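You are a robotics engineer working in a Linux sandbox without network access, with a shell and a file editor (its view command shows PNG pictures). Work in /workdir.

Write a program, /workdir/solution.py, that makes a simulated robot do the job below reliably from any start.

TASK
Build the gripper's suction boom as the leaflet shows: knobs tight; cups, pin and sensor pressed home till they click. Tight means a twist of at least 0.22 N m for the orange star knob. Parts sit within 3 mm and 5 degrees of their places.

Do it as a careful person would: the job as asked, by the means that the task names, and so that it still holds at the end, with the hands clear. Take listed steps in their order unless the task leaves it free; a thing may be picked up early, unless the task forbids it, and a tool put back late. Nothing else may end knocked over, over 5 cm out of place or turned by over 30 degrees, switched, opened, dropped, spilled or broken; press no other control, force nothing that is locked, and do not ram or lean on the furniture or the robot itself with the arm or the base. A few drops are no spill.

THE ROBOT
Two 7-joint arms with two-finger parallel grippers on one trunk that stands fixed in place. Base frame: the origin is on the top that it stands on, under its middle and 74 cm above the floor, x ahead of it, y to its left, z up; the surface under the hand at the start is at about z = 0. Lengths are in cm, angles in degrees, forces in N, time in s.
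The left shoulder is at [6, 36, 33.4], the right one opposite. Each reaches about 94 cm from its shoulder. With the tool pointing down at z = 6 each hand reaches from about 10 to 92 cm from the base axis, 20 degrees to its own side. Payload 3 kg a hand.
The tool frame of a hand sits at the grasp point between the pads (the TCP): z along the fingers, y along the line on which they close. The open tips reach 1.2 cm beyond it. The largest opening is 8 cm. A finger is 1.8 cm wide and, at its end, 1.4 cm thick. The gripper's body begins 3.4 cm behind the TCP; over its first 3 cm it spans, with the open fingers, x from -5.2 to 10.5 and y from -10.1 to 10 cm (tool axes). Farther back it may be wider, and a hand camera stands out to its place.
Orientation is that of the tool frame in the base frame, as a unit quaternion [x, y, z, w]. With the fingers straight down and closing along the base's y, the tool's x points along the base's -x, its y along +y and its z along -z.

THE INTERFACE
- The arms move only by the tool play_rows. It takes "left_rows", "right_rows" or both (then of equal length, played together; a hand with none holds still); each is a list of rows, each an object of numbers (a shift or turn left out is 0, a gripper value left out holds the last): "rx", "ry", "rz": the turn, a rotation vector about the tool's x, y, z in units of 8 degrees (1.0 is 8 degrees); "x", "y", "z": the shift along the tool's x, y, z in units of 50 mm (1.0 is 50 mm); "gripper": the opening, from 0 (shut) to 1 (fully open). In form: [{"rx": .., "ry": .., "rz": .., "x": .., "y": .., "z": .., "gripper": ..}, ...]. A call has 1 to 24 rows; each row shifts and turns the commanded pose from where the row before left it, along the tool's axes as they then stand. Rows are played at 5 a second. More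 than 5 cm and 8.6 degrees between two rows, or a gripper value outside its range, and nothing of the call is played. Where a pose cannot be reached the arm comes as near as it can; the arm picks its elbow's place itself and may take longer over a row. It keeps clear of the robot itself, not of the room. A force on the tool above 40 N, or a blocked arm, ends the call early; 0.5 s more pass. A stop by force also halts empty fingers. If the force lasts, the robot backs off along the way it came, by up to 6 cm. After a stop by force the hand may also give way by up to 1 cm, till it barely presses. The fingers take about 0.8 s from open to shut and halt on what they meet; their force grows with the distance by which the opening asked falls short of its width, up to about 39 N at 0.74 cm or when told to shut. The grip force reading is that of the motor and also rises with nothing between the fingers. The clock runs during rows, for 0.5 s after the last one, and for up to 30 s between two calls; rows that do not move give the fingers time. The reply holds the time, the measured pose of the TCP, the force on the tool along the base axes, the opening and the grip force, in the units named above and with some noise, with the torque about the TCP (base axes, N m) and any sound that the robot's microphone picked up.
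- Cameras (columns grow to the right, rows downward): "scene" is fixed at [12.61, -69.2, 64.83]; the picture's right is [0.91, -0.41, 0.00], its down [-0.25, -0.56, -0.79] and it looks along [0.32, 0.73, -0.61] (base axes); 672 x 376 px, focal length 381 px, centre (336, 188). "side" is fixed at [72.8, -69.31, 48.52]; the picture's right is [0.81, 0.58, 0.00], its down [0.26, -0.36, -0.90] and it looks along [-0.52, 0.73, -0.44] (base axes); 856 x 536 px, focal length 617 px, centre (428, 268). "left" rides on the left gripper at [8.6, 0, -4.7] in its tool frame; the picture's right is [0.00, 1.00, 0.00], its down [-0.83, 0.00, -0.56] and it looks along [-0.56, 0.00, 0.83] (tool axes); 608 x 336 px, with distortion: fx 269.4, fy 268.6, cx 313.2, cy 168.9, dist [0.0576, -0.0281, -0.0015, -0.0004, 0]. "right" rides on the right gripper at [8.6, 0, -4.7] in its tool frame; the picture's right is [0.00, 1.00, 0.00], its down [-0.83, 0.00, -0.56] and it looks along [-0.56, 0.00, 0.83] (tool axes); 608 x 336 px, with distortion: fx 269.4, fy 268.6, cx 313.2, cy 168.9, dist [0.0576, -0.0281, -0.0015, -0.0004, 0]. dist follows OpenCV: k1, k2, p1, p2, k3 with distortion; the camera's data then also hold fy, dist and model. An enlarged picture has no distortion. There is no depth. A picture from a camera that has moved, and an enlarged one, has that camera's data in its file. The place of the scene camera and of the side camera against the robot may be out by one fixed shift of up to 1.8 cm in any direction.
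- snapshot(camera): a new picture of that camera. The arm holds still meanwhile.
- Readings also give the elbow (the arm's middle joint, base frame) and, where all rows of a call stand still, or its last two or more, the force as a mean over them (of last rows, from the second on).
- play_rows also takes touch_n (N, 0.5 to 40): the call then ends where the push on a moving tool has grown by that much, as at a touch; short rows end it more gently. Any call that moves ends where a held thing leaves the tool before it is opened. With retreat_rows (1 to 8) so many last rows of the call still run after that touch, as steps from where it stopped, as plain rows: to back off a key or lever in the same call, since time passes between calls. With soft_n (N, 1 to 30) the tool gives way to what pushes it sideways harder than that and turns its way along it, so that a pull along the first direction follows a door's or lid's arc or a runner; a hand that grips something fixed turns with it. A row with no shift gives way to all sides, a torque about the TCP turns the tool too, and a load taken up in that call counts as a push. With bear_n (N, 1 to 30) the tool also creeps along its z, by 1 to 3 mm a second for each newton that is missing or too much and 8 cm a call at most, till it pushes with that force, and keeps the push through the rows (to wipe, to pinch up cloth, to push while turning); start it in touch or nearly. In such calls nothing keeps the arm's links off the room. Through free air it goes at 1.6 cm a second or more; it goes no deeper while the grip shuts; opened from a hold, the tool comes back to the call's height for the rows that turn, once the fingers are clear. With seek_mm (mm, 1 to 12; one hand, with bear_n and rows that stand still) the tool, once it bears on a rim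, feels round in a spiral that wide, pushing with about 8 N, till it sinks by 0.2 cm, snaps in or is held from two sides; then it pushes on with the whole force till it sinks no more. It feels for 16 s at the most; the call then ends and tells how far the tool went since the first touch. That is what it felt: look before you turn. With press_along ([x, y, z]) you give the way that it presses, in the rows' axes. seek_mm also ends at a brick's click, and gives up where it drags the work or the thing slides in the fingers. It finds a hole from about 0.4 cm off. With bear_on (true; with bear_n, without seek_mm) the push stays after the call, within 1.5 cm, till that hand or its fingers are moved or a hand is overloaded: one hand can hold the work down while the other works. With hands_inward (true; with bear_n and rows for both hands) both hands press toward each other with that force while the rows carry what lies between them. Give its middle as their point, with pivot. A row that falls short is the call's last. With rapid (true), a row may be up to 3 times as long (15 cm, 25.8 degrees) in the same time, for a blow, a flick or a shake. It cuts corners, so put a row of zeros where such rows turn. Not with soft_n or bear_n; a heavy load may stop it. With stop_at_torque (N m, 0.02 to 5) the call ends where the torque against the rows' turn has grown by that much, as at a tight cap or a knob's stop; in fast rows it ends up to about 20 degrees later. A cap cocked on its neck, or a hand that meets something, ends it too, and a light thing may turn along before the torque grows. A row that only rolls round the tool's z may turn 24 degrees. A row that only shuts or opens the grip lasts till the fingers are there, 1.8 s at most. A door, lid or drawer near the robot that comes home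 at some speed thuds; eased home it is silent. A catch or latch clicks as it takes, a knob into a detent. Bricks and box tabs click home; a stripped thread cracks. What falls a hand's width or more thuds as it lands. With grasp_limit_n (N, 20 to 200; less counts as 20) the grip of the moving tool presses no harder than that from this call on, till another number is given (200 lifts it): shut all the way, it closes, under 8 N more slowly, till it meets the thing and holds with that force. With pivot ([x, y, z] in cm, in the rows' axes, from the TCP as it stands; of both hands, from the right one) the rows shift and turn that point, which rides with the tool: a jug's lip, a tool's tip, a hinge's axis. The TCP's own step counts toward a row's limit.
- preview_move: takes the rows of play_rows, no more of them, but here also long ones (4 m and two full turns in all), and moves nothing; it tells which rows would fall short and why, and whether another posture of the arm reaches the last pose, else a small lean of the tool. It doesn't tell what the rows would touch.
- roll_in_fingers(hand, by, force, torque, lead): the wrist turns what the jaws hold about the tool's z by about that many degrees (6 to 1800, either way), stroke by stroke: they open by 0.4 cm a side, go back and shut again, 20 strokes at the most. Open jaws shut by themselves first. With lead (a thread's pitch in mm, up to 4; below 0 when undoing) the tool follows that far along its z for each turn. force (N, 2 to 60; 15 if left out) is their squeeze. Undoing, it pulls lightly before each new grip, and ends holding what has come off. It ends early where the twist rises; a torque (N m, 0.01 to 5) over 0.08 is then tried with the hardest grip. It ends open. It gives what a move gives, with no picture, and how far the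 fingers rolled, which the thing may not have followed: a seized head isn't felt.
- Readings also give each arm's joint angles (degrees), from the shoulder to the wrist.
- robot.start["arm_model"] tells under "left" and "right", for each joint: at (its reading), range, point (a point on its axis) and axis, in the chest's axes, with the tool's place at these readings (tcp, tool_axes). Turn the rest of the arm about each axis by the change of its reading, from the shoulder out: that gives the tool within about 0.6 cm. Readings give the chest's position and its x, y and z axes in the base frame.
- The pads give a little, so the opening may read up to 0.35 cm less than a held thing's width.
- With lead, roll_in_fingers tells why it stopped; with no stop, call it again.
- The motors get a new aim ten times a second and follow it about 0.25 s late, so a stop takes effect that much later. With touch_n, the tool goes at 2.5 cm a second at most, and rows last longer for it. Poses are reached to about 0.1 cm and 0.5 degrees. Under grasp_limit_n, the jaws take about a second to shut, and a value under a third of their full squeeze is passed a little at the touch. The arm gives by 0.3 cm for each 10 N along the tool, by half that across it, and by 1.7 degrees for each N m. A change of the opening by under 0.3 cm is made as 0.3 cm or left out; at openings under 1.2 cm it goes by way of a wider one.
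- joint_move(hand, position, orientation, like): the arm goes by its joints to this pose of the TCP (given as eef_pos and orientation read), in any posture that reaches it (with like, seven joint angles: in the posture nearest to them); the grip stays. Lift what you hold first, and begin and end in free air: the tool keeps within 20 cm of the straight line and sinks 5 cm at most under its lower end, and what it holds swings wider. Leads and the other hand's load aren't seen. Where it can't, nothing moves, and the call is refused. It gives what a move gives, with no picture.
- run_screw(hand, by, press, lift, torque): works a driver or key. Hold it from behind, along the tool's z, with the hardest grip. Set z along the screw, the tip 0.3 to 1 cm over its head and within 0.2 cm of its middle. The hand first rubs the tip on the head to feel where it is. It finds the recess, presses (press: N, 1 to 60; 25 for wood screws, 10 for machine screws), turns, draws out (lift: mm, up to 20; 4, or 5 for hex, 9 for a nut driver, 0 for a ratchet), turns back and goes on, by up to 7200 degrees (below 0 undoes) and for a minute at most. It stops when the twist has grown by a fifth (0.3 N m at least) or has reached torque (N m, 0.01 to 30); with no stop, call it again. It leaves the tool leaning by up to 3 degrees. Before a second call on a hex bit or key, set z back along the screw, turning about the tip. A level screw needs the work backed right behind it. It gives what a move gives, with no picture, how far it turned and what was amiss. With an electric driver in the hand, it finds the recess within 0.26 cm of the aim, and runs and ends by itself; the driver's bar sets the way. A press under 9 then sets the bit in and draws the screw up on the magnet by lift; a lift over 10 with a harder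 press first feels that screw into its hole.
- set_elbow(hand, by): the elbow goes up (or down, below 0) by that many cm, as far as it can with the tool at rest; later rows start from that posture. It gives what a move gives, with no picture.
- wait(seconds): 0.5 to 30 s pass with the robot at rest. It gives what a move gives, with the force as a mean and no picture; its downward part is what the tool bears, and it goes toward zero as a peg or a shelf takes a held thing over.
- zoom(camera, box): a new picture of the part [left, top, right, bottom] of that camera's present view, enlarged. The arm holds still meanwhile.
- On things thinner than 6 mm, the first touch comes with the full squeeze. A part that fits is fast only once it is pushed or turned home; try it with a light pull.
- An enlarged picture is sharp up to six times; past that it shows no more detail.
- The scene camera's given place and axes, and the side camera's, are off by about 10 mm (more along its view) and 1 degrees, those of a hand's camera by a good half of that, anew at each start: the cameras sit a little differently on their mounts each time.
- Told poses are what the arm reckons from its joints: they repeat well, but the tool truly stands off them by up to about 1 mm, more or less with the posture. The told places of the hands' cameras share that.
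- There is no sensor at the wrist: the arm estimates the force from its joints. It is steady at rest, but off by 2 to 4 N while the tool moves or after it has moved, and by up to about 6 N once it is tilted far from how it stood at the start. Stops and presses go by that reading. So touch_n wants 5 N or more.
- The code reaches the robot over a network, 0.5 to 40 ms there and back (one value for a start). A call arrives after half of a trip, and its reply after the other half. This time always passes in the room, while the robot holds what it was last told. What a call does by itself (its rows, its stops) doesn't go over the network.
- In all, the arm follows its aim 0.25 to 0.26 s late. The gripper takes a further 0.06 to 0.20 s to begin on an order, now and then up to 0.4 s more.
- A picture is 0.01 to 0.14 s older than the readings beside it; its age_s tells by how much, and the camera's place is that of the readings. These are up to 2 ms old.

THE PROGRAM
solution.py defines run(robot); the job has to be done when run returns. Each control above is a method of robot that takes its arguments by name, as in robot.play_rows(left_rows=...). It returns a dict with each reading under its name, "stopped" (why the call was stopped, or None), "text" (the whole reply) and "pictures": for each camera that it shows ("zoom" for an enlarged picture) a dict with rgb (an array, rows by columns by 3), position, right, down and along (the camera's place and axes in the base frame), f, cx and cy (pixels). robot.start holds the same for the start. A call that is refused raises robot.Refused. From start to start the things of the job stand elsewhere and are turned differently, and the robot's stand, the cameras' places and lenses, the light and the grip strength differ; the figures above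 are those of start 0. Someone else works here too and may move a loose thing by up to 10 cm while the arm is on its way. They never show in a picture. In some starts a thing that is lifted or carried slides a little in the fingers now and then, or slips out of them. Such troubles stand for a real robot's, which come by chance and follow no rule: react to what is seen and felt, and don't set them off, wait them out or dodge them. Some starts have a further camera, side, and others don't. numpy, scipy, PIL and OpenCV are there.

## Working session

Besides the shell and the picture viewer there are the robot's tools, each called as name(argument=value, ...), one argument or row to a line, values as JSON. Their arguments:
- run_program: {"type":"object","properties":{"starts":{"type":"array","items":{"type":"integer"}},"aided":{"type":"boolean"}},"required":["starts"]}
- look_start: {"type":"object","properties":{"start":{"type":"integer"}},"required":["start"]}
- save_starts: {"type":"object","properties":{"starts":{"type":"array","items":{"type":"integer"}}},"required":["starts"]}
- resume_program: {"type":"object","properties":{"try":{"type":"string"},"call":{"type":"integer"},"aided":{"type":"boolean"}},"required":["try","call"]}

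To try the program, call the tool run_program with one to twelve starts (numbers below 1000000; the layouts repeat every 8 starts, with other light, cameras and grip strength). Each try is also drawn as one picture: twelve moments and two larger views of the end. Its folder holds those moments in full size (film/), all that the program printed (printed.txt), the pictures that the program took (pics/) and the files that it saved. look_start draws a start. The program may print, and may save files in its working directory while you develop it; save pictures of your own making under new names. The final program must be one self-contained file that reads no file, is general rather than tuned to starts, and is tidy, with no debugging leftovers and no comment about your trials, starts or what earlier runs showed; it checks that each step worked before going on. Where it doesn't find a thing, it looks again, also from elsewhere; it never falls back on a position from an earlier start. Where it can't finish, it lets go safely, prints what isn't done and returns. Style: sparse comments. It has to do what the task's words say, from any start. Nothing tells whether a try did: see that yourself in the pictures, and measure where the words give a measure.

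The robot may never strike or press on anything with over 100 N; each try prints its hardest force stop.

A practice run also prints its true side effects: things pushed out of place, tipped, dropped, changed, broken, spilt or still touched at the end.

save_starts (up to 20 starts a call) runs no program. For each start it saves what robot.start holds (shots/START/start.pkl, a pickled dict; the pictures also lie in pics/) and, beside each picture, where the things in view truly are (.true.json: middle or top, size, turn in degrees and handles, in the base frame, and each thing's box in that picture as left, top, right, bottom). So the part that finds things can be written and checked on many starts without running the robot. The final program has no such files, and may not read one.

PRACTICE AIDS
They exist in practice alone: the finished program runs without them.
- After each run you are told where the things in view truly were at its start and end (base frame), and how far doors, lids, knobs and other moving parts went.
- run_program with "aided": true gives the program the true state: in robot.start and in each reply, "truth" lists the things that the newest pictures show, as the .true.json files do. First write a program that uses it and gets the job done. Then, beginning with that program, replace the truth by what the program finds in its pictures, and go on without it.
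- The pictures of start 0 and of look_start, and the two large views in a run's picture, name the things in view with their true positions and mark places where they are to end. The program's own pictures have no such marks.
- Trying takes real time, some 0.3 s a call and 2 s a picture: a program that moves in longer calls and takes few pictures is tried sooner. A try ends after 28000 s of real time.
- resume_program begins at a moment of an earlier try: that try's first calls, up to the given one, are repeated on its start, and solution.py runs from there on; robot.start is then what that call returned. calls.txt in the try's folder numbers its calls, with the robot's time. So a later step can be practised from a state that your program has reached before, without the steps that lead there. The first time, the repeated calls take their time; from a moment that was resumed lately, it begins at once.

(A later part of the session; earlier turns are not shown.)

```bash
cd /workdir; cat dev/p6_job.py | tail -n +381
```

```text
        log('NOTE', part.kind, carried(result.motion, part.middle()) - part.middle(), np.round(result[1:], 2))
        if result.edge > 0.15:
            move([part], result.motion)
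        check_truth(part, picture)
        part.pieces = SHAPES[part.kind]
        hand.look = marked(part, picture)
        part.pose = hand.aim @ inverse(picture.tool) @ part.pose

    def check_hold(self, plan):
        """Looks whether the part has slid in the fingers, and how far."""
        hand, part = plan.hand, plan.part
        if not hand.holds():
            raise Trouble(f'the {part.kind} has slipped out of the fingers')
        hold = inverse(hand.aim) @ part.pose
        picture = hand.picture([part.at(hand.pose @ hold)], 1.5)
        seen = hand.look.at(picture.tool @ hold)
        pivot = levelled(picture.tool)
        still, *slides = (fit([seen], [picture], [], (0.2 * k, 0.03, 0.25 * k, 0.3 * k, 3 * k, 2 * k * (part.kind == 'arm')), pivot, 14)
                          for k in (0.15, 1, 2, 4))
        slid = max(slides, key=lambda slide: slide.edge)
        log('HOLD', part.kind, np.round(still[1:], 2), (inverse(pivot) @ slid.motion @ pivot)[:3, 3], turn_between(np.eye(4), inverse(pivot) @ slid.motion @ pivot), np.round(slid[1:], 2))
        check_truth(seen, picture)
        if slid.edge > max(0.25, 1.25 * still.edge):
            log('SLID')
            check_truth(seen.at(slid.motion @ seen.pose), picture)
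            part.pose = hand.aim @ inverse(picture.tool) @ slid.motion @ seen.pose

    def tool_for(self, hand, seat, height):
        """The tool pose that puts the load that high over the seat."""
        return shifted(seat, z=height) @ inverse(hand.load.pose) @ hand.aim

    def lower(self, hand, seat, height, step, force=6.0):
        """Lowers the load until it meets something, and gives its height over the seat."""
        hand.feel(self.tool_for(hand, seat, height), step, force)
        if not hand.holds():
            raise Trouble(f'the {hand.load.kind} has slipped out of the fingers')
        return (hand.pose @ inverse(hand.aim) @ hand.load.pose)[2, 3] - seat[2, 3]

    def let_go(self, plan, way=UP):
        hand, part = plan.hand, plan.part
        hand.grip(wide(part.kind, plan.grasp))
        hand.load, part.pose = None, plan.seat
        hand.go([shifted(hand.aim, *way * 5)], step=1.2)

    def set_down(self, plan, way=UP):
        hand, part, made_up = plan.hand, plan.part, bool(plan.grasp.hold)
        self.travel(hand, self.tool_for(hand, shifted(plan.seat, *way * 3), 0))
        if not made_up:
            self.check_hold(plan)
        if self.lower(hand, shifted(plan.seat, *way * 0.8), 0, 0.5, 10) < 0.3:
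            self.lower(hand, plan.seat, -0.1 if made_up else 0.05, 0.06)
        if made_up:
            self.doubts.append(nearest_rest(part.at(plan.seat))[2])
        else:
            self.world.loose.append(part)
        self.let_go(plan, -hand.aim[:3, 2] if made_up else way)

    def insert(self, plan, fasten=None):
        """Brings the part down onto its seat, feeling round for the way in; fasten(plan, height) tells whether it took."""
        hand, part, seat = plan.hand, plan.part, plan.seat
        clear, stop = ENTRY[part.kind]
        self.travel(hand, self.tool_for(hand, seat, HOVER[part.kind]))
        for attempt in range(16):
            if attempt % 4 == 0:
                hand.go([self.tool_for(hand, seat, HOVER[part.kind])], step=1.0, rest=2)
                self.check_hold(plan)
            aim = shifted(seat, *carried(frame(yaw=137.5 * attempt), (0.07 * math.sqrt(attempt), 0, 0)))
            height = self.lower(hand, aim, clear + 0.6, 0.5, 10)
            hand.sounds.clear()
            if height < clear + 0.9:
                height = self.lower(hand, aim, stop - 0.7, 0.1)
            log('HEIGHT', part.kind, attempt, round(height, 2))
            if stop - 0.4 < height < clear + 0.3 and (fasten(plan, height) if fasten else height < stop + 0.4):
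                return
            hand.go([shifted(hand.aim, z=max(0.5, clear + 0.6 - height))], step=0.3, rest=0)
        raise Trouble(f'the {part.kind} does not go onto its seat')

    @staticmethod
    def press_home(plan, height):
        """Pushes harder and harder until the part clicks, but only lightly while it may stand on a rim."""
        hand = plan.hand
        start = hand.aim
        for depth in np.arange(0.3, 3.2, 0.3):
            if 'snap' in hand.sounds or not hand.play(between(hand.aim, shifted(start, z=-depth), 0.1), rest=0):
                break
            sunk = start[2, 3] - hand.pose[2, 3]
            if depth - sunk > (0.8 if height - sunk > 0.45 else 2.0) or height - sunk < -0.8:
                break
        hand.play(between(hand.aim, shifted(hand.pose, z=-0.1), 0.3))
        return hand.sounds[-1:] == ['snap']

    @staticmethod
    def start_thread(plan, height):
        """Gives the knob a first turn and tries it with a light pull."""
        hand = plan.hand
        axis = frame(*plan.part.pose[:3, 3])
        hand.play([axis @ frame(yaw=-FIRST_TURN * k / 4) @ inverse(axis) @ hand.aim for k in range(1, 5)])
        start, before = hand.aim, hand.pose[2, 3]
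        hand.play(between(start, shifted(start, z=0.48), 0.12), rest=2)
        risen = hand.pose[2, 3] - before
        log('PULL', round(risen, 2))
        hand.play(between(hand.aim, start, 0.25))
        return risen < 0.17

    def screw_down(self, plan):
        """Turns the knob stroke by stroke until it twists the jaws apart, and tells whether it did."""
        hand, grasp = plan.hand, plan.grasp
        axis = frame(*(plan.part.pose + hand.pose - hand.aim)[:2, 3], plan.seat[2, 3] + ENTRY['knob'][1])
        hold = pose_of((0, 0, 0), plan.seat[:3, :3]) @ held_at(grasp)
        hand.load = None

        def swing(start, end, lead):
            yaws = np.linspace(start, end, max(1, math.ceil(abs(end - start) / 8)) + 1)[1:]
            return [axis @ frame(z=-FEED * (turned + lead * (yaw - start)), yaw=-yaw) @ hold for yaw in yaws]

        def turn_to(mark, lead):
            """Gives the angle that the hand got to."""
            if hand.play(swing(at, mark, lead), rest=1 - lead):
                return mark
            mishaps.append(mark)
            return mark + wrap(-heading_of(hand.pose @ inverse(hold)) - mark)

        turned, at, mishaps = 0, FIRST_TURN, []
        square = (FIRST_TURN + grasp.spin) % 60
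        while turned < THREAD + 800 and len(mishaps) < 12:
            hand.grip(wide('knob', grasp))
            at = turn_to(square, 0)
            if at != square:
                continue
            hand.grip(0, grasp_limit_n=24)
            snug = hand.opening
            if snug < 2.6:
                raise Trouble('the knob has come off its stud')
            if snug > 3.1:
                mishaps.append(square)
                square = (square + (-1) ** len(mishaps) * np.interp(snug, (3.0, 3.18, 3.32, 3.4), (0, 10, 20, 30))) % 60
                log('ASKANCE', snug, square)
                continue
            late = turned + grasp.stroke > THREAD - 400
            for mark in np.linspace(square, grasp.stroke, math.ceil((grasp.stroke - square) / 30) + 1 if late else 2)[1:]:
                reached = turn_to(mark, 1)
                turned, at = turned + reached - at, reached
                if late and hand.opening > snug + 0.15:
                    log('TIGHT', turned, hand.opening - snug)
                    return True
                if at != mark:
                    break
            log('STROKE', turned, snug, hand.opening)
            square = at % 60
        return False

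    def confirm(self, plan):
        """Looks whether the part has stayed on its seat."""
        part = plan.part
        picture = plan.hand.picture([part])
        guesses = variants(part)[:2 if part.kind == 'knob' else 1]
        (found,), result = best_fit(guesses, [picture], self.world.things(part), (0.15, 0.15, 0.15, 0, 0, 10 * (part.kind == 'knob')))
        log('CONFIRM', part.kind, found.middle() - part.middle(), np.round(result[1:], 2))
        check_truth(part, picture)
        if not convincing(part.kind, result, 0.75):
            self.examine(plan.hand, part)

    def mount(self, plan, step):
        kind = plan.part.kind
        self.insert(plan, {'knob': self.start_thread, **dict.fromkeys(('cup', *RODS), self.press_home)}.get(kind))
        try:
            if kind == 'knob' and not self.screw_down(plan):
                self.remarks.append(f'the knob on stud {step.stud} was not felt to come tight')
            self.mounted[step] = plan.part
            self.world.fitted.append(plan.part)
        finally:
            self.let_go(plan)
        self.confirm(plan)

    def relocate(self, plan, planner):
        plan = self.approach(plan, lambda: planner().indirect([plan.hand]))
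        if plan.grasp.use == 'drag':
            self.drag(plan)
        else:
            self.take(plan)
            self.set_down(plan)

    def brooms(self, part):
        """Sweeps with the fingers and with the pin or else the sensor, each with the plans for taking that."""
        world = self.world
        yield zip(sweeps(self.hands, world, part), repeat(None))
        rods = [thing for thing in world.loose + world.fitted if thing.kind in RODS and upright(thing) and thing is not part]
        for rod, tilt in product(sorted(rods, key=lambda rod: rod.kind)[:1], (0, -24, 24, 35, -45)):
            choice = [grasp._replace(z=HANDLES[rod.kind][-1][2]) for grasp in grasps(rod.kind) if grasp.tilt == tilt]

            def taking(hand, rod=rod, choice=choice):
                return (plan._replace(seat=rod.pose) for plan in plans([hand], rod, world.around(rod), anywhere, choice))

            hands = [hand for hand in self.hands if next(taking(hand), None)]
            if hands:
                yield zip(sweeps(hands, world, part, rod, choice[0]), repeat(taking))

    def sweep(self, part):
        """Pushes a part that no grip gets at into the open."""
        for sweep, taking in islice(heapq.merge(*self.brooms(part), key=lambda pair: bool(pair[1]) - pair[0].gain), 40):
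            hand, (outer, start, end) = sweep.hand, sweep.poses
            self.clear_for(hand)
            if hand.reaches([*hand.arc(hand.aim, outer), start, end]) and (not taking or (plan := self.first_reachable(taking(hand)))):
                break
        else:
            self.doubt(part)
            raise Stuck(f'no hand can get at the {part.kind}')
        log('SWEEP', part.kind, hand.side, sweep.grasp and sweep.grasp.tilt, round(sweep.gain, 1), part.middle(), '->', part.at(sweep.outcome).middle(), 'lean', lean(start), start[:3, 3], end[:3, 3])
        if taking:
            if plan.part in self.world.fitted:
                self.mounted = {step: thing for step, thing in self.mounted.items() if thing is not plan.part}
                self.world.fitted.remove(plan.part)
                self.world.loose.append(plan.part)
            self.take(self.approach(plan, lambda: taking(hand)))
        self.travel(hand, outer, None if taking else SHUT)
        self.doubt(part)
        if not hand.feel(start, 0.5, 8):
            if not hand.feel(end, 0.4, 8):
                part.pose = sweep.outcome
            hand.go([start], step=1.0)
        hand.go([outer], step=1.0)

    def put_back(self, hand):
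        part, origin = hand.load, hand.origin
        step = self.step_at(part.at(origin.seat))
        if step and part.kind in RODS:
            self.mount(origin, step)
        elif upright(part.at(origin.seat)) and origin.seat[2, 3] > 0.3:
            self.insert(origin)
            self.world.loose.append(part)
            self.let_go(origin)
        else:
            self.set_down(origin, origin.way)
            if part in self.world.loose:
                self.doubt(part)

    def lay_aside(self, hand):
        part = hand.load
        for _, place in Planner(self.hands, self.world, part, None).places:
            with suppress(Trouble):
                if hand.load and hand.holds():
                    self.set_down(hand.origin._replace(seat=shifted(grounded(part.at(hand.origin.seat)).pose, *place)))
        if part in self.world.loose:
            self.doubt(part)

    def unload(self):
        """Puts what a hand still holds back where it was taken from, or else on a free place."""
        for hand, way in product(self.hands, (self.put_back, self.lay_aside)):
            if hand.load:
                hand.play([hand.aim], rest=2)
                if hand.holds():
                    with suppress(Trouble):
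                        way(hand)
                if not hand.holds():
                    hand.load = None
        if any(hand.load for hand in self.hands):
            raise Stuck('a part could not be put down')

    # the whole job

    def open_steps(self):
        return [step for step in STEPS if self.mounted.get(step) not in self.world.fitted]

    def tidy(self):
        """Stands up a fallen part, or moves one that is in the way or would be shut in; tells whether there was one."""
        world = self.world
        coming = [Thing(step.kind, self.seat(step)) for step in self.open_steps() if step.kind in SYMMETRY]
        for part in sorted((thing for thing in world.loose if self.tidied[thing] < 2), key=self.tidied.__getitem__):
            self.tidied[part] += 1
            saddle = part.kind in ('arm', 'block')
            seat = next((self.seat(step) for step in self.open_steps() if step.kind == part.kind and saddle),
                        shifted(self.seat(SADDLES[3]), z=6))

            def planner():
                later = [thing for thing in world.things(part) if thing in world.fitted or thing.kind not in ('arm', 'block')]
                return Planner(self.hands, world, part, seat, None if saddle else Obstacles([*later, *coming, world.fence]))

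            fallen = not upright(part) and part.kind not in RODS
            on_boom = part.points()[:, 2].min() > 3 and not self.step_at(part)
            at_risk = part.kind in ('knob', 'spring') and any(thing.kind != 'knob' for thing in coming)
            if fallen or on_boom or at_risk and next(planner().direct(self.hands), NO_PLAN).cost > 4:
                plan = self.first_reachable(planner().indirect(self.hands))
                if plan:
                    self.relocate(plan, planner)
                else:
                    self.sweep(part)
                return True
            self.tidied[part] = 2
        return False

    def work_on(self, step, detours):
        """Mounts a part for the step, or else gets one into a better place; tells which it did."""
        parts = [thing for thing in self.world.loose if thing.kind == step.kind]
        parts = [part for part in parts if self.step_at(part) == step] or parts
        plan = self.first_reachable(self.offers(parts, self.seat(step), detours))
        if not plan:
            self.sweep(parts[0])
            return False

        def planner():
            return Planner(self.hands, self.world, plan.part, self.seat(step))

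        if plan.final:
            self.measure(plan.hand, step)
            plan = self.approach(plan, lambda: planner().direct([plan.hand]))
            self.take(plan)
            self.mount(plan, step)
        else:
            self.relocate(plan, planner)
        return plan.final

    def build(self):
        self.survey()
        effort, detours = Counter(), Counter()
        while self.open_steps():
            step = self.open_steps()[0]
            effort[step] += 1
            if effort[step] > 45:
                raise Trouble(f'the {step.kind} could not be brought to stud {step.stud}')
            try:
                self.unload()
                if self.doubts or self.lacking():
                    self.search()
                    effort[step] += 15 * self.stuck()
                elif not self.tidy():
                    detours[step] += not self.work_on(step, detours[step])
                    self.failed.clear()
            except (Trouble, self.refused) as trouble:
                log('TROUBLE', trouble)
                effort[step] += 5 * isinstance(trouble, Stuck)
                self.measured = None

    def finish(self):
        """Lets go of what is still held and takes the hands clear."""
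        with suppress(Exception):
            self.unload()
        for hand in self.hands:
            with suppress(Exception):
                if hand.load:
                    hand.feel(shifted(hand.aim, z=-hand.aim[2, 3]), 0.4)
                    self.let_go(hand.origin)
            try:
                self.park(hand)
            except Exception:
                hand.feel(shifted(hand.aim, z=max(0, 25 - hand.aim[2, 3])), 0.5, 10)


def run(robot):
    job = Job(robot)
    try:
        job.build()
    except Exception as trouble:
        log(traceback.format_exc())
        print(f'Stopped: {trouble}')
    job.finish()
    undone = [f'the {step.kind} at stud {step.stud} is not mounted' for step in job.open_steps()] + job.remarks
    print('Not done: ' + '; '.join(undone) if undone else 'The boom is built.')
```

```bash
cd /workdir; cat dev/p2_vision.py
```

```text
# ---------------------------------------------------------------- pictures

HUES = {'red': (-3, 11), 'orange': (22, 12), 'yellow': (56, 22), 'blue': (222, 26)}
RAY_STEPS = np.r_[np.geomspace(0.006, 0.3, 28), np.linspace(0.32, 0.9, 30)]


def ramp(value, low, high):
    return np.clip((value - low) / (high - low), 0, 1)


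class Picture:
    """An undistorted picture of a hand camera with its colour and edge maps."""

    def __init__(self, data, hand, tool, opening):
        self.rgb, self.f = data['rgb'], data['f']
        self.centre = np.array([data['cx'], data['cy']], float)
        self.size = np.array(self.rgb.shape[1::-1])
        self.hand, self.tool = hand, tool
        self.fingers = fingers(tool, opening)

    @property
    def camera(self):
        return self.tool @ self.hand.mount

    def project(self, points, camera=None):
        local = carried(inverse(self.camera if camera is None else camera), points)
        return local[..., :2] / np.maximum(local[..., 2:], 0.1) * self.f + self.centre

    def on_level(self, pixels, z):
        eye = self.camera
        rays = np.c_[(np.atleast_2d(pixels) - self.centre) / self.f, np.ones(len(np.atleast_2d(pixels)))] @ eye[:3, :3].T
        return eye[:3, 3] + rays * (z - eye[2, 3]) / np.minimum(rays[:, 2:], -0.05)

    def shows(self, points, things):
        """Which of the points lie in the picture with none of the things in front."""
        pixels = self.project(points)
        seen = ((pixels > 3) & (pixels < self.size - 4)).all(1)
        rays = points[seen, None] + (self.camera[:3, 3] - points[seen, None]) * RAY_STEPS[:, None]
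        seen[seen] = distance([*self.fingers, *things], rays, 0.0).min(1, initial=0) > -0.02
        return seen

    @lru_cache(24)
    def colour(self, name, blur=0):
        """How surely each pixel has that colour, from 0 to 1."""
        if blur:
            return cv2.GaussianBlur(self.colour(name), (0, 0), blur)
        rgb = cv2.GaussianBlur(self.rgb.astype(np.float32), (0, 0), 0.9)
        hue, saturation, bright = cv2.split(cv2.cvtColor(rgb, cv2.COLOR_RGB2HSV))
        if name in HUES:
            middle, half = HUES[name]
            vivid = ramp(saturation, 0.5, 0.62) if name == 'blue' else ramp(saturation, 0.28, 0.45)
            return ramp(np.abs(wrap(hue - middle)), half + 4, half - 4) * ramp(bright, 20, 40) * vivid
        red, green, blue = cv2.split(np.log(rgb + 12))
        dull = ramp(green - (red + blue) / 2, 0.17, 0.09) * ramp(saturation * bright, 85, 55) * ramp(red - blue, 0.6, 0.4)
        return dull * {'black': ramp(bright, 150, 100), 'grey': ramp(bright, 35, 70), 'steel': 1}[name]

    @lru_cache(9)
    def slopes(self, blur):
        """Colour gradients, scaled so that every clear edge peaks at about 1."""
        smooth = cv2.GaussianBlur(np.sqrt(self.rgb.astype(np.float32) + 4), (0, 0), blur)
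        gx, gy = (cv2.Sobel(smooth, -1, k, 1 - k, scale=(blur + 0.6) / 8) for k in (1, 0))
        peak = cv2.dilate(np.sqrt((gx ** 2 + gy ** 2).sum(2)), np.ones((2 * blur + 7, 2 * blur + 7)))
        gain = 1 / np.sqrt(cv2.blur(peak, (3, 3)) ** 2 + 0.5 ** 2)[..., None]
        return gx * gain, gy * gain

    def silhouette(self, things, grow):
        mask = np.zeros(self.rgb.shape[:2], np.uint8)
        for thing in things:
            for piece in thing.pieces:
                points = carried(thing.pose, skin(piece, 1.0))
                points = points[carried(inverse(self.camera), points)[:, 2] > 1]
                if len(points):
                    cv2.fillConvexPoly(mask, cv2.convexHull(self.project(points).round().astype(np.int32)), 1)
        return cv2.dilate(mask, np.ones((2 * grow + 1, 2 * grow + 1), np.uint8)) > 0


def sample(image, pixels, beyond=0.0):
    return cv2.remap(image, pixels.astype(np.float32), None, cv2.INTER_LINEAR, borderValue=beyond)


def edges_of(thing, eye, spacing):
    """Points and directions of the thing's edges and of its outline as seen from eye."""
    if thing.marks:
        return carried(thing.pose, thing.marks[0]), thing.marks[1] @ thing.pose[:3, :3].T
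    eye = carried(inverse(thing.pose), eye)
    points, directions = [], []
    for piece in thing.pieces:
        for z in {piece.z0, piece.z1}:
            ring, along = rim(piece, z, spacing)
            for other in thing.pieces:
                if piece.hu and other.hu and other.colour == piece.colour and other is not piece:
                    apart = piece_distance(other, ring) > 0.01
                    ring, along = ring[apart], along[apart]
            points.append(ring)
            directions.append(along)
        height = piece.z1 - piece.z0
        if height and not piece.lobes:
            if piece.hu:
                feet = tops = [(a * piece.hu, b * piece.hv) for a in (-1, 1) for b in (-1, 1)]
            else:
                u, v = eye[0] - piece.u, eye[1] - piece.v
                cosine = (piece.r0 + (piece.r1 - piece.r0) * (eye[2] - piece.z0) / height) / (math.hypot(u, v) + 1e-6)
                angles = [math.atan2(v, u) + s * math.acos(cosine) for s in (-1, 1)] if abs(cosine) < 1 else []
                feet, tops = ([(r * math.cos(a), r * math.sin(a)) for a in angles] for r in (piece.r0, piece.r1))
            count = math.ceil(height / spacing)
            for foot, top in zip(feet, tops):
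                foot, top = np.r_[foot, piece.z0], np.r_[top, piece.z1]
                points.append(foot + (piece.u, piece.v, 0) + np.outer(np.arange(count) + 0.5, top - foot) / count)
                directions.append(np.tile(top - foot, (count, 1)))
    directions = np.vstack(directions) @ thing.pose[:3, :3].T
    return carried(thing.pose, np.vstack(points)), directions / np.linalg.norm(directions, axis=1, keepdims=True)


def marked(thing, picture):
    """The thing with the edges that the picture shows on it in place of those of its shape."""
    points = np.vstack([thing.points(0.06), edges_of(thing, picture.camera[:3, 3], 0.03)[0]])
    points = points[np.random.default_rng(0).permutation(len(points))[:30000]]
    gx, gy = (sample(slope, picture.project(points)[None])[0] for slope in picture.slopes(1))
    xx, xy, yy = (gx * gx).sum(1), (gx * gy).sum(1), (gy * gy).sum(1)
    strong = np.flatnonzero(np.hypot(xx - yy, 2 * xy) > 0.5)
    strong = strong[picture.shows(points[strong], [thing])][:400]
    angles = np.arctan2(2 * xy, xx - yy)[strong] / 2
    along = np.c_[-np.sin(angles), np.cos(angles)] @ picture.camera[:3, :2].T
    return Thing(thing.kind, thing.pose, marks=(carried(inverse(thing.pose), points[strong]), along @ thing.pose[:3, :3]))


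@lru_cache(None)
def paint(pieces, spacing):
    """For each colour, points just under the surface of the pieces that have it."""
    result = {}
    for piece in pieces:
        if piece.colour and piece.z1 > piece.z0:
            inset = min(0.15, (piece.z1 - piece.z0) / 3)
            core = piece._replace(z0=piece.z0 + inset, z1=piece.z1 - inset, **{
                name: getattr(piece, name) - inset for name in ('hu', 'hv', 'r0', 'r1') if getattr(piece, name)})
            points = skin(core, spacing)
            for mark in pieces:
                if mark.z1 == mark.z0:
                    points = points[piece_distance(mark._replace(z0=-9, z1=99), points) > 0.05]
            result.setdefault(piece.colour, []).append(points)
    return {colour: np.vstack(points) for colour, points in result.items()}


class Template:
    """The edges and colours that a picture should show of some things."""

    def __init__(self, picture, things, others):
        self.picture = picture
        everything = [*things, *others]
        spacing = round(0.08 * math.sqrt(extent(things)), 2)
        points, directions = map(np.vstack, zip(*(edges_of(t, picture.camera[:3, 3], spacing) for t in things)))
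        seen = picture.shows(points, everything)
        self.edges, self.directions = points[seen], directions[seen]
        self.colours, self.count, self.grain = [], 0, 2.5 * spacing
        for thing in things:
            for colour, points in paint(thing.pieces, self.grain).items():
                points = carried(thing.pose, points)
                rest = tuple(piece for piece in thing.pieces if piece.colour != colour and piece.z1 > piece.z0)
                cover = [t for t in everything if t is not thing] + ([Thing('', thing.pose, rest)] if rest else [])
                points = points[picture.shows(points, cover)]
                if len(points):
                    self.colours.append((colour, points))
                    self.count += len(points)
        self.length = len(self.edges) * spacing
        self.scale = picture.f / np.linalg.norm(things[0].middle() - picture.camera[:3, 3])

    def match(self, motions, blur):
        """For each motion of the things, the shares of edge and of colour that the picture bears out."""
        picture = self.picture
        poses = (inverse(picture.camera) @ motions).astype(np.float32)

        def pixels(points):
            local = points.astype(np.float32) @ poses[:, :3, :3].transpose(0, 2, 1) + poses[:, None, :3, 3]
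            return local[..., :2] / np.maximum(local[..., 2:], 0.1) * np.float32(picture.f) + np.float32(picture.centre)

        at = pixels(self.edges)
        along = pixels(self.edges + 0.1 * self.directions) - at
        along /= np.linalg.norm(along, axis=2, keepdims=True) + 1e-6
        gx, gy = (sample(slope, at) for slope in picture.slopes(blur))
        across = np.linalg.norm(gx * along[..., 1:] - gy * along[..., :1], axis=2)
        strength = np.maximum(across - np.linalg.norm(gx * along[..., :1] + gy * along[..., 1:], axis=2), 0)
        edge = (strength ** 1.5).mean(1)
        if not self.count:
            return edge, edge * 0 + 1
        return edge, sum(sample(picture.colour(c, blur), pixels(p)).sum(1) for c, p in self.colours) / self.count


Fit = namedtuple('Fit', 'motion edge colour length')


def fit(things, pictures, others, spread, pivot=None, rounds=10, tries=250):
    """Finds the rigid motion of the things, within spread about the pivot, that matches the pictures best."""
    pivot = frame(*things[0].middle()) if pivot is None else pivot
    spread = np.array(spread, float)
    free = np.flatnonzero(spread)
    lever = spread * np.repeat([1, math.radians(extent(things) / 3)], 3)
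    rng = np.random.default_rng(0)

    def motions(draws):
        deltas = np.zeros((len(draws), 6))
        deltas[:, free] = draws * spread[free]
        result = np.tile(np.eye(4), (len(draws), 1, 1))
        result[:, :3, :3] = Rotation.from_rotvec(deltas[:, 3:], degrees=True).as_matrix()
        result[:, :3, 3] = deltas[:, :3]
        return pivot @ result @ inverse(pivot)

    mean, cover = np.zeros(len(free)), np.eye(len(free))
    for step in range(rounds):
        if step in (0, rounds // 2):
            start = motions(mean[None])[0]
            moved = [thing.at(start @ thing.pose) for thing in things]
            templates = [Template(picture, moved, others) for picture in pictures]
            templates = [t for t in templates if len(t.edges) > 8]
            if not templates:
                return Fit(start, 0.0, 0.0, 0.0)
            weights = np.array([t.length for t in templates]) / sum(t.length for t in templates)
        draws = rng.multivariate_normal(mean, cover, tries * (2 if step == 0 else 1))
        draws[0] = mean
        trial = motions(draws) @ inverse(start)
        wander = (np.sqrt(np.diag(cover)) * lever[free]).max() * min(1.0, 2.5 - 2.5 * (step + 1) / rounds)
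        score = -0.004 * (draws ** 2).sum(1)
        for template, weight in zip(templates, weights):
            blur = min((1, 2, 4, 8), key=lambda b: abs(b - 0.35 * wander * template.scale))
            edge, colour = template.match(trial, blur)
            score += weight * (edge + (0.6 if step < rounds // 2 else 0.2) * colour)
        best = draws[np.argsort(-score)[:tries // 10]]
        cover = 0.25 * cover + 0.9 * np.cov(best.T).reshape(cover.shape) + 0.3 * np.outer(*[best.mean(0) - mean] * 2)
        mean = best.mean(0)
    motion = motions(mean[None])
    edge, colour = weights @ np.array([t.match(motion @ inverse(start), 1) for t in templates])[..., 0]
    return Fit(motion[0], float(edge), float(colour), sum(t.length for t in templates))


GRID = 0.4
XS, YS = np.arange(4, 70, GRID), np.arange(-66, 74, GRID)


def ground_map(pictures, images, known, heights):
    """The mean of the pictures' images over each place of the table at these heights, leaving out the known things."""
    cells = np.stack(np.meshgrid(XS, YS, heights, indexing='ij'), -1).reshape(len(XS), -1, 3)
    total, count = np.zeros((2, *cells.shape[:2]), np.float32)
    for picture, image in zip(pictures, images):
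        pixels = picture.project(cells)
        valid = sample(1 - picture.silhouette([*picture.fingers, *known], 1).astype(np.float32), pixels)
        valid *= ((pixels > 0) & (pixels < picture.size - 1)).all(2)
        total += valid * sample(image, pixels)
        count += valid
    total, count = (sums.reshape(len(XS), len(YS), -1).sum(2) for sums in (total, count))
    return total / np.maximum(count, len(heights) / 2)


def peaks_of(scores, least):
    peaks = np.argwhere((scores >= cv2.dilate(scores, np.ones((7, 7)))) & (scores > least))
    return sorted(peaks, key=lambda peak: -scores[tuple(peak)])


def sightings(thing, colour, pictures, known, yaws, least):
    """Poses on the table where the pictures, less the known things, have a patch of the thing's colour and form."""
    points = carried(thing.pose, paint(thing.pieces, GRID / 2)[colour])
    share = ground_map(pictures, [picture.colour(colour) for picture in pictures], known, [np.percentile(points[:, 2], 75)])
    half = math.ceil(np.abs(points[:, :2]).max() * 1.2 / GRID) + 5
    scores = []
    for yaw in yaws:
        body = np.zeros((2 * half + 1, 2 * half + 1), np.float32)
        body[tuple(np.round(carried(frame(yaw=yaw), points)[:, :2] / GRID).astype(int).T + half)] = 1
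        halo = cv2.dilate(body, np.ones((7, 7))) - cv2.dilate(body, np.ones((3, 3)))
        scores.append(cv2.filter2D(share, -1, body / body.sum() - 0.8 * halo / halo.sum(), borderType=cv2.BORDER_CONSTANT))
    best, turn = np.max(scores, 0), np.argmax(scores, 0)
    return [(float(best[i, j]), frame(XS[i], YS[j], 0, yaws[turn[i, j]]) @ thing.pose) for i, j in peaks_of(best, least)]


def posts(pictures, known):
    """Poses on the table where something slim stands, of whatever colour."""
    def streaks(picture):
        rgb = np.ascontiguousarray(picture.rgb)
        contrast = np.abs(np.log((rgb + 12.0) / (cv2.medianBlur(rgb, 25) + 12.0))).max(2)
        return cv2.GaussianBlur(ramp(contrast, 0.15, 0.45).astype(np.float32), (0, 0), 2)

    share = ground_map(pictures, map(streaks, pictures), known, np.linspace(1.3, 8.3, 6))
    share -= cv2.blur(share, (15, 15))
    poses = (frame(XS[i], YS[j]) for i, j in peaks_of(share, 0.1))
    return (pose for pose in poses if distance(known, pose[:3, 3] + np.outer(range(1, 10), UP)).min() > 0.6)


def dark_spots(picture, width):
    """Middles of the dark round spots that are about width pixels wide."""
    grey = cv2.GaussianBlur(picture.rgb.astype(np.float32).mean(2), (0, 0), 0.7)
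    size = int(1.2 * width) * 2 + 1
    ground = cv2.morphologyEx(grey, cv2.MORPH_CLOSE, cv2.getStructuringElement(cv2.MORPH_ELLIPSE, (size, size)))
    _, _, stats, middles = cv2.connectedComponentsWithStats((grey < 0.55 * ground).astype(np.uint8))
    left, top, wide, high, area = stats.T
    good = (area > 0.3 * width ** 2) & (area < 1.6 * width ** 2) & (area > 0.66 * wide * high)
    good &= (left > 1) & (top > 1) & (left + wide < picture.size[0] - 1) & (top + high < picture.size[1] - 1)
    return middles[good]
```

```bash
cd /workdir; cat dev/p1_geom.py
```

```text
"""Builds the suction boom: arms and block on the studs, then knobs, springs, cups, sensor and pin.

Lengths are in cm and angles in degrees. Poses are 4 x 4 matrices in the base frame.
"""
import heapq
import math
from collections import Counter, namedtuple
from contextlib import suppress
from functools import cached_property, lru_cache
from itertools import islice, product, repeat

import cv2
import numpy as np
from scipy.optimize import least_squares
from scipy.spatial import ConvexHull
from scipy.spatial.transform import Rotation


class Trouble(Exception):
    """A step did not work out."""


class Stuck(Trouble):
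    """No way was found to get at a part."""


class OutOfReach(Trouble):
    """The arm could not follow a move in the posture that it had."""


# ---------------------------------------------------------------- poses

def frame(x=0.0, y=0.0, z=0.0, yaw=0.0, pitch=0.0):
    a, b = math.radians(yaw), math.radians(pitch)
    ca, sa, cb, sb = math.cos(a), math.sin(a), math.cos(b), math.sin(b)
    return np.array([[ca * cb, -sa, ca * sb, x], [sa * cb, ca, sa * sb, y], [-sb, 0, cb, z], [0, 0, 0, 1.0]])


def pose_of(position, axes):
    pose = np.eye(4)
    pose[:3, :3], pose[:3, 3] = axes, position
    return pose


def twist(delta):
    """The pose of a shift and a rotation vector."""
    return pose_of(delta[:3], Rotation.from_rotvec(delta[3:], degrees=True).as_matrix())


def inverse(pose):
    return pose_of(-pose[:3, :3].T @ pose[:3, 3], pose[:3, :3].T)


def carried(pose, points):
    return np.asarray(points, float) @ pose[:3, :3].T + pose[:3, 3]


def shifted(pose, x=0.0, y=0.0, z=0.0):
    return frame(x, y, z) @ pose


def turn_between(a, b):
    return Rotation.from_matrix(a[:3, :3].T @ b[:3, :3]).as_rotvec(degrees=True)


def gap(a, b):
    return float(np.linalg.norm(a[:3, 3] - b[:3, 3]))


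def levelled(tool):
    """The upright frame at the tool whose y lies along the closing line."""
    return frame(*tool[:3, 3], math.degrees(math.atan2(-tool[0, 1], tool[1, 1])))


def lean(pose):
    """Angle between the pose's z axis and the vertical line."""
    return math.degrees(math.acos(min(1.0, abs(pose[2, 2]))))


def angle(a, b):
    return math.degrees(math.acos(np.clip(np.dot(a, b), -1, 1)))


def wrap(degrees):
    return (degrees + 180) % 360 - 180


DOWN = frame(pitch=180)
UP = np.array([0, 0, 1.0])


# ---------------------------------------------------------------- shapes

# An upright prism with half sides hu and hv, grown by a radius that runs from r0 to r1.
Piece = namedtuple('Piece', 'u v z0 z1 hu hv r0 r1 lobes colour')


def box(u0, u1, v0, v1, z0, z1, colour=None):
    return Piece((u0 + u1) / 2, (v0 + v1) / 2, z0, z1, (u1 - u0) / 2, (v1 - v0) / 2, 0, 0, 0, colour)


def rod(r0, r1, z0, z1, colour=None, u=0, v=0, lobes=0):
    return Piece(u, v, z0, z1, 0, 0, r0, r1, lobes, colour)


def hole(radius, z, u=0, v=0):
    return rod(radius, radius, z, z, None, u, v)


def saddle(u0, u1, colour):
    return (box(u0, u1, -1.8, 1.8, 1.8, 3.0, colour), box(-2.8, -2.1, -1.8, 1.8, 0, 1.8, colour),
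            box(2.1, 2.8, -1.8, 1.8, 0, 1.8, colour), hole(0.52, 3.0))


PITCH = 2.75
HOLES = [k * PITCH for k in range(-8, 9) if k % 4 != 2]
STUDS = [6 * PITCH, 2 * PITCH, -2 * PITCH, -6 * PITCH]
SHAPES = {
    'boom': (box(-2, 2, -23.5, 23.5, 3, 7, 'grey'), box(-2, 2, 23.5, 24.3, 3, 7, 'orange'),
             box(-3.4, 3.4, -24.5, -23.5, 1.6, 8.4, 'black'),
             *(box(-3, 3, v - 1.6, v + 1.6, 0, 5.3, 'blue') for v in (-21, 21)),
             *(box(-5, 5, v - 1.3, v + 1.3, 0, 0.8, 'blue') for v in (-21, 21)),
             *(rod(0.4, 0.4, 7, 9, v=v) for v in STUDS), *(hole(0.35, 7, v=v) for v in HOLES)),
    'leaflet': (box(0, 0.4, -21, 21, 0, 30, 'grey'),),
    'rack': (box(-5, 5, -1.6, 1.6, 0, 1.6, 'grey'), box(-1.1, 1.1, -3.8, 3.8, 0, 0.4, 'grey')),
    'strip': (box(-1.5, 1.5, -5, 5, 0, 0.8),),
    'arm': (*saddle(-2.8, 6.55, 'black'), rod(0.6, 0.6, 3, 6.25, u=5), rod(0.38, 0.28, 6.25, 7.25, 'yellow', u=5),
            box(6.55, 7.33, -0.45, 0.45, 2.0, 2.8)),
    'block': (*saddle(-6.4, 6.4, 'red'), hole(0.6, 3.0, u=-5), hole(0.75, 3.0, u=5),
              box(-3.45, -2.35, -1.15, 1.15, 3.0, 3.0, 'grey'), box(2.35, 3.45, -1.4, 1.4, 3.0, 3.0, 'grey')),
    'knob': (rod(0.89, 0.89, 0.06, 1.18, 'orange'), rod(1.56, 1.56, 1.18, 2.35, 'orange', lobes=0.14), hole(0.4, 0.06)),
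    'spring': (rod(1.0, 1.0, 0.04, 3.26, 'yellow'), hole(0.65, 0.04), hole(0.65, 3.26)),
    'cup': (rod(1.11, 1.11, 0.05, 1.5, 'steel'), rod(1.1, 2.08, 1.5, 2.1, 'blue'), rod(2.08, 2.08, 2.1, 2.31, 'blue'),
            rod(2.08, 1.42, 2.31, 2.75, 'blue'), rod(1.42, 1.42, 2.75, 2.94, 'blue'), rod(1.42, 2.5, 2.94, 4.06, 'blue')),
    'pin': (rod(0.5, 0.5, 0, 1.1), rod(1.0, 1.0, 1.1, 1.58), rod(0.7, 0.7, 1.58, 8.8), rod(0.7, 0.3, 8.8, 10.1)),
    # The flanks of the lying pin mirror the table, so it looks thinner than it is.
    'lying pin': (rod(0.42, 0.42, 0, 1.1, 'steel'), rod(0.95, 0.95, 1.1, 1.58, 'steel'), rod(0.54, 0.54, 1.58, 8.6, 'steel'),
                  rod(0.54, 0.1, 8.6, 10.1, 'steel')),
    'sensor': (rod(0.63, 0.63, 0, 1.1), rod(1.08, 1.08, 1.1, 1.64), rod(0.9, 0.9, 1.64, 7.03, 'steel'),
               rod(0.85, 0.85, 7.03, 8.0, 'orange')),
    'base': (rod(10, 9, 0, 6), rod(8, 8, 6, 20), rod(8, 13, 20, 26), rod(13, 13, 26, 42)),
    'pole': (rod(6, 6, 0, 70),),
    'fence': (box(-40, 45, 0, 0.1, 0, 90),),
}


FINGER = (box(-0.9, 0.9, 0, 1.4, -1.0, 1.2), box(-1.0, 1.0, 0.8, 2.1, -1.9, -1.0), box(-1.05, 1.05, 1.0, 2.6, -3.4, -1.9))
BODY = (box(-1.6, 1.6, -10.2, 10.2, -5, -3.4), box(-2.1, 2.1, -10.4, 10.4, -7.5, -5),
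        box(-3.2, 3.2, -10.4, 10.4, -10.5, -7.5), box(-5.9, -3.6, -1.6, 1.6, -9, -4.5),
        box(7, 11.2, -2.2, 2.2, -8.6, -4.5), box(9, 10.7, -2.2, 2.2, -4.5, -3.5),
        box(2, 7.3, -1, 1, -10, -6.5), rod(5.5, 5.5, -26, -10.5))
WRIST_HOUSING = (rod(7, 11, -6, -2), rod(11, 11, -2, 5))
FOREARM_TUBE = (rod(7.5, 7.5, 0, 30),)


def radius_at(piece, z, u, v):
    share = np.clip((z - piece.z0) / max(piece.z1 - piece.z0, 1e-6), 0, 1)
    radius = piece.r0 + (piece.r1 - piece.r0) * share
    return radius + piece.lobes * np.cos(6 * np.arctan2(v, u)) if piece.lobes else radius


def outside(a, b):
    return np.hypot(np.maximum(a, 0), np.maximum(b, 0)) + np.minimum(np.maximum(a, b), 0)


def piece_distance(piece, points):
    u, v, z = points[..., 0] - piece.u, points[..., 1] - piece.v, points[..., 2]
    flat = outside(np.abs(u) - piece.hu, np.abs(v) - piece.hv) - radius_at(piece, z, u, v)
    return outside(flat, np.maximum(piece.z0 - z, z - piece.z1))


def rim(piece, z, spacing):
    """Points round the piece at height z, and the outline's direction at each."""
    if piece.hu:
        corners = np.array([[1, 1], [-1, 1], [-1, -1], [1, -1], [1, 1]]) * (piece.hu, piece.hv)
        flat, along = [], []
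        for a, b in zip(corners, corners[1:]):
            count = math.ceil(np.linalg.norm(b - a) / spacing)
            flat.append(a + np.outer(np.arange(count) + 0.5, b - a) / count)
            along.append(np.tile(b - a, (count, 1)))
        flat, along = np.vstack(flat), np.vstack(along)
    else:
        angles = np.linspace(0, 2 * np.pi, max(8, math.ceil(7 * max(piece.r0, piece.r1) / spacing)), endpoint=False)
        flat = np.c_[np.cos(angles), np.sin(angles)]
        flat = flat * np.reshape(radius_at(piece, z, *flat.T), (-1, 1))
        along = np.roll(flat, -1, 0) - np.roll(flat, 1, 0)
    level = np.zeros(len(flat))
    return np.c_[flat + (piece.u, piece.v), level + z], np.c_[along, level]


@lru_cache(None)
def skin(piece, spacing):
    """Points all over the piece's surface."""
    reach = max(piece.r0, piece.r1)
    us, vs, zs = (np.linspace(-half, half, math.ceil(2 * half / spacing) + 1)
                  for half in (piece.hu + reach, piece.hv + reach, (piece.z1 - piece.z0) / 2))
    face = np.stack(np.meshgrid(us + piece.u, vs + piece.v, (piece.z0, piece.z1)), -1).reshape(-1, 3)
    walls = [rim(piece, z + (piece.z0 + piece.z1) / 2, spacing)[0] for z in zs]
    return np.vstack([face[piece_distance(piece, face) < 1e-6], *walls])


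@lru_cache(None)
def surface(pieces, spacing):
    return np.vstack([skin(piece, spacing) for piece in pieces])


@lru_cache(None)
def bounds(pieces):
    points = surface(pieces, 1.0)
    return points.min(0) - 0.1, points.max(0) + 0.1


def solid_distance(pieces, points):
    return np.min([piece_distance(piece, points) for piece in pieces if piece.z1 > piece.z0], 0)


class Thing:
    def __init__(self, kind, pose, pieces=None, marks=None):
        self.kind, self.pose, self.marks = kind, pose, marks
        self.pieces = pieces or SHAPES[kind]

    def at(self, pose):
        return Thing(self.kind, pose, self.pieces, self.marks)

    def moved(self, motion):
        return self.at(motion @ self.pose)

    def points(self, spacing=0.6):
        return carried(self.pose, surface(self.pieces, spacing))

    def middle(self):
        return carried(self.pose, surface(self.pieces, 0.6).mean(0))


# How a part can come to lie: its turn about u and about v, and how many turns of the wrist would stand it up again.
RESTS = {'arm': ((0, 0, 0), (90, 0, 1), (-90, 0, 1)), 'block': ((0, 0, 0), (90, 0, 1), (-90, 0, 1), (180, 0, 2)),
         'knob': ((0, 0, 0), (58, 0, 1), (90, 0, 2), (180, 0, 3)), 'spring': ((0, 0, 0), (0, 90, 1)),
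         'cup': ((0, 0, 0), (0, 66, 1), (0, 180, 2)), 'pin': ((0, 92.5, 1),), 'sensor': ((0, 92.1, 1),)}


def grounded(thing):
    """The thing shifted so that it lies on the table with its middle over the origin."""
    return thing.at(shifted(thing.pose, *-thing.middle()[:2], -thing.points(0.3)[:, 2].min()))


@lru_cache(None)
def rests(kind):
    return [grounded(Thing(kind, twist((0, 0, 0, u, v, 0)), SHAPES.get('lying ' + kind))) for u, v, _ in RESTS[kind]]


def upright(thing):
    return thing.pose[2, 2] > 0.999


def heading_of(pose):
    """The direction in which a part points: that of its axis where it lies, else that of its u."""
    x, y = pose[:2, 2 if lean(pose) > 33 else 0]
    return math.degrees(math.atan2(y, x))


def nearest_rest(thing):
    """The angle by which the thing is off its nearest way of lying, that one's turns to stand, and the thing lying so."""
    up = thing.pose[2, :3] * (1, 1, np.sign(thing.pose[2, 2]) if thing.kind == 'spring' else 1)

    def off(rest):
        rest_up = rest.pose[2, :3]
        return angle(up, rest_up) if thing.kind in ('arm', 'block') else abs(angle(up, UP) - angle(rest_up, UP))

    rest, (_, _, turns) = min(zip(rests(thing.kind), RESTS[thing.kind]), key=lambda pair: off(pair[0]))
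    return off(rest), turns, rest.moved(frame(*thing.middle()[:2], 0, heading_of(thing.pose) - heading_of(rest.pose)))


def fingers(tool, opening):
    return [Thing('finger', tool @ frame(yaw=yaw) @ frame(0, opening / 2), FINGER) for yaw in (0, 180)]


def distance(things, points, cap=3.0):
    """Signed distance from each point to the nearest of the things, up to cap."""
    flat = points.reshape(-1, 3)
    result = np.full(len(flat), cap)
    for thing in things:
        low, high = bounds(thing.pieces)
        local = carried(inverse(thing.pose), flat)
        near = np.flatnonzero(((local > low - cap) & (local < high + cap)).all(1))
        if len(near):
            result[near] = np.minimum(result[near], solid_distance(thing.pieces, local[near]))
    return result.reshape(points.shape[:-1])


def extent(things):
    return max(np.ptp(bounds(thing.pieces), axis=0).max() for thing in things)


FAR = 2.5


@lru_cache(None)
def field(pieces):
    """A grid of distances round the pieces: its corner, step and values, and the corners of the pieces' hull."""
    low, high = bounds(pieces)
    step = float(np.prod(high - low + 2 * FAR) / 1.5e6) ** (1 / 3)
    axes = [np.arange(a - FAR, b + FAR + step, step, dtype=np.float32) for a, b in zip(low, high)]
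    slabs = (np.stack(np.meshgrid(x, *axes[1:], indexing='ij'), -1)[0] for x in axes[0])
    values = np.array([np.minimum(solid_distance(pieces, slab), FAR).astype(np.float16) for slab in slabs])
    points = surface(pieces, 1.5)
    return low - FAR, step, values, points[ConvexHull(points).vertices]


class Obstacles:
    """Points on the things that a hand and its load have to keep clear of."""

    def __init__(self, things):
        self.things = things
        cloud = np.vstack([thing.points(0.5 if extent([thing]) < 25 or thing.kind == 'boom' else 1.2) for thing in things])
        self.cloud = np.ascontiguousarray(cloud[np.argsort(cloud[:, 1])].T, np.float32)

    def spare(self, pieces, poses, table=FAR):
        """The least distance between the pieces at any of the poses and the things, or the table if it is that near."""
        corner, step, values, hull = field(pieces)
        poses = np.asarray(poses, np.float32)
        hull = (hull @ poses[:, :3, :3].transpose(0, 2, 1) + poses[:, None, :3, 3]).reshape(-1, 3)
        low, high = hull.min(0) - FAR, hull.max(0) + FAR
        near = self.cloud[:, slice(*np.searchsorted(self.cloud[1], (low[1], high[1])))]
        near = near[:, (near[0] > low[0]) & (near[0] < high[0]) & (near[2] > low[2]) & (near[2] < high[2])]
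        local = poses[:, :3, :3].transpose(0, 2, 1) @ (near - poses[:, :3, 3:])
        cells = ((local - np.float32(corner[:, None])) / np.float32(step) + 0.5).astype(np.int32)
        cells = np.ravel_multi_index(cells.transpose(1, 0, 2), values.shape, mode='clip')
        return float(values.take(cells).min(initial=low[2] + FAR if low[2] + FAR < table else FAR))

    def beside(self, part, poses):
        """The least distance between the things and a part that moves on the table."""
        return self.spare(part.pieces, poses, -1)

    def room(self, poses, opening):
        """The least distance that the hand has to spare at these poses, less a margin."""
        poses = np.asarray(poses)
        tips = np.vstack([poses @ finger.pose for finger in fingers(np.eye(4), opening)])
        least = self.spare(FINGER, tips, 0.2) - 0.15
        return least if least < 0 else min(least, self.spare(BODY, poses) - 0.45)
```

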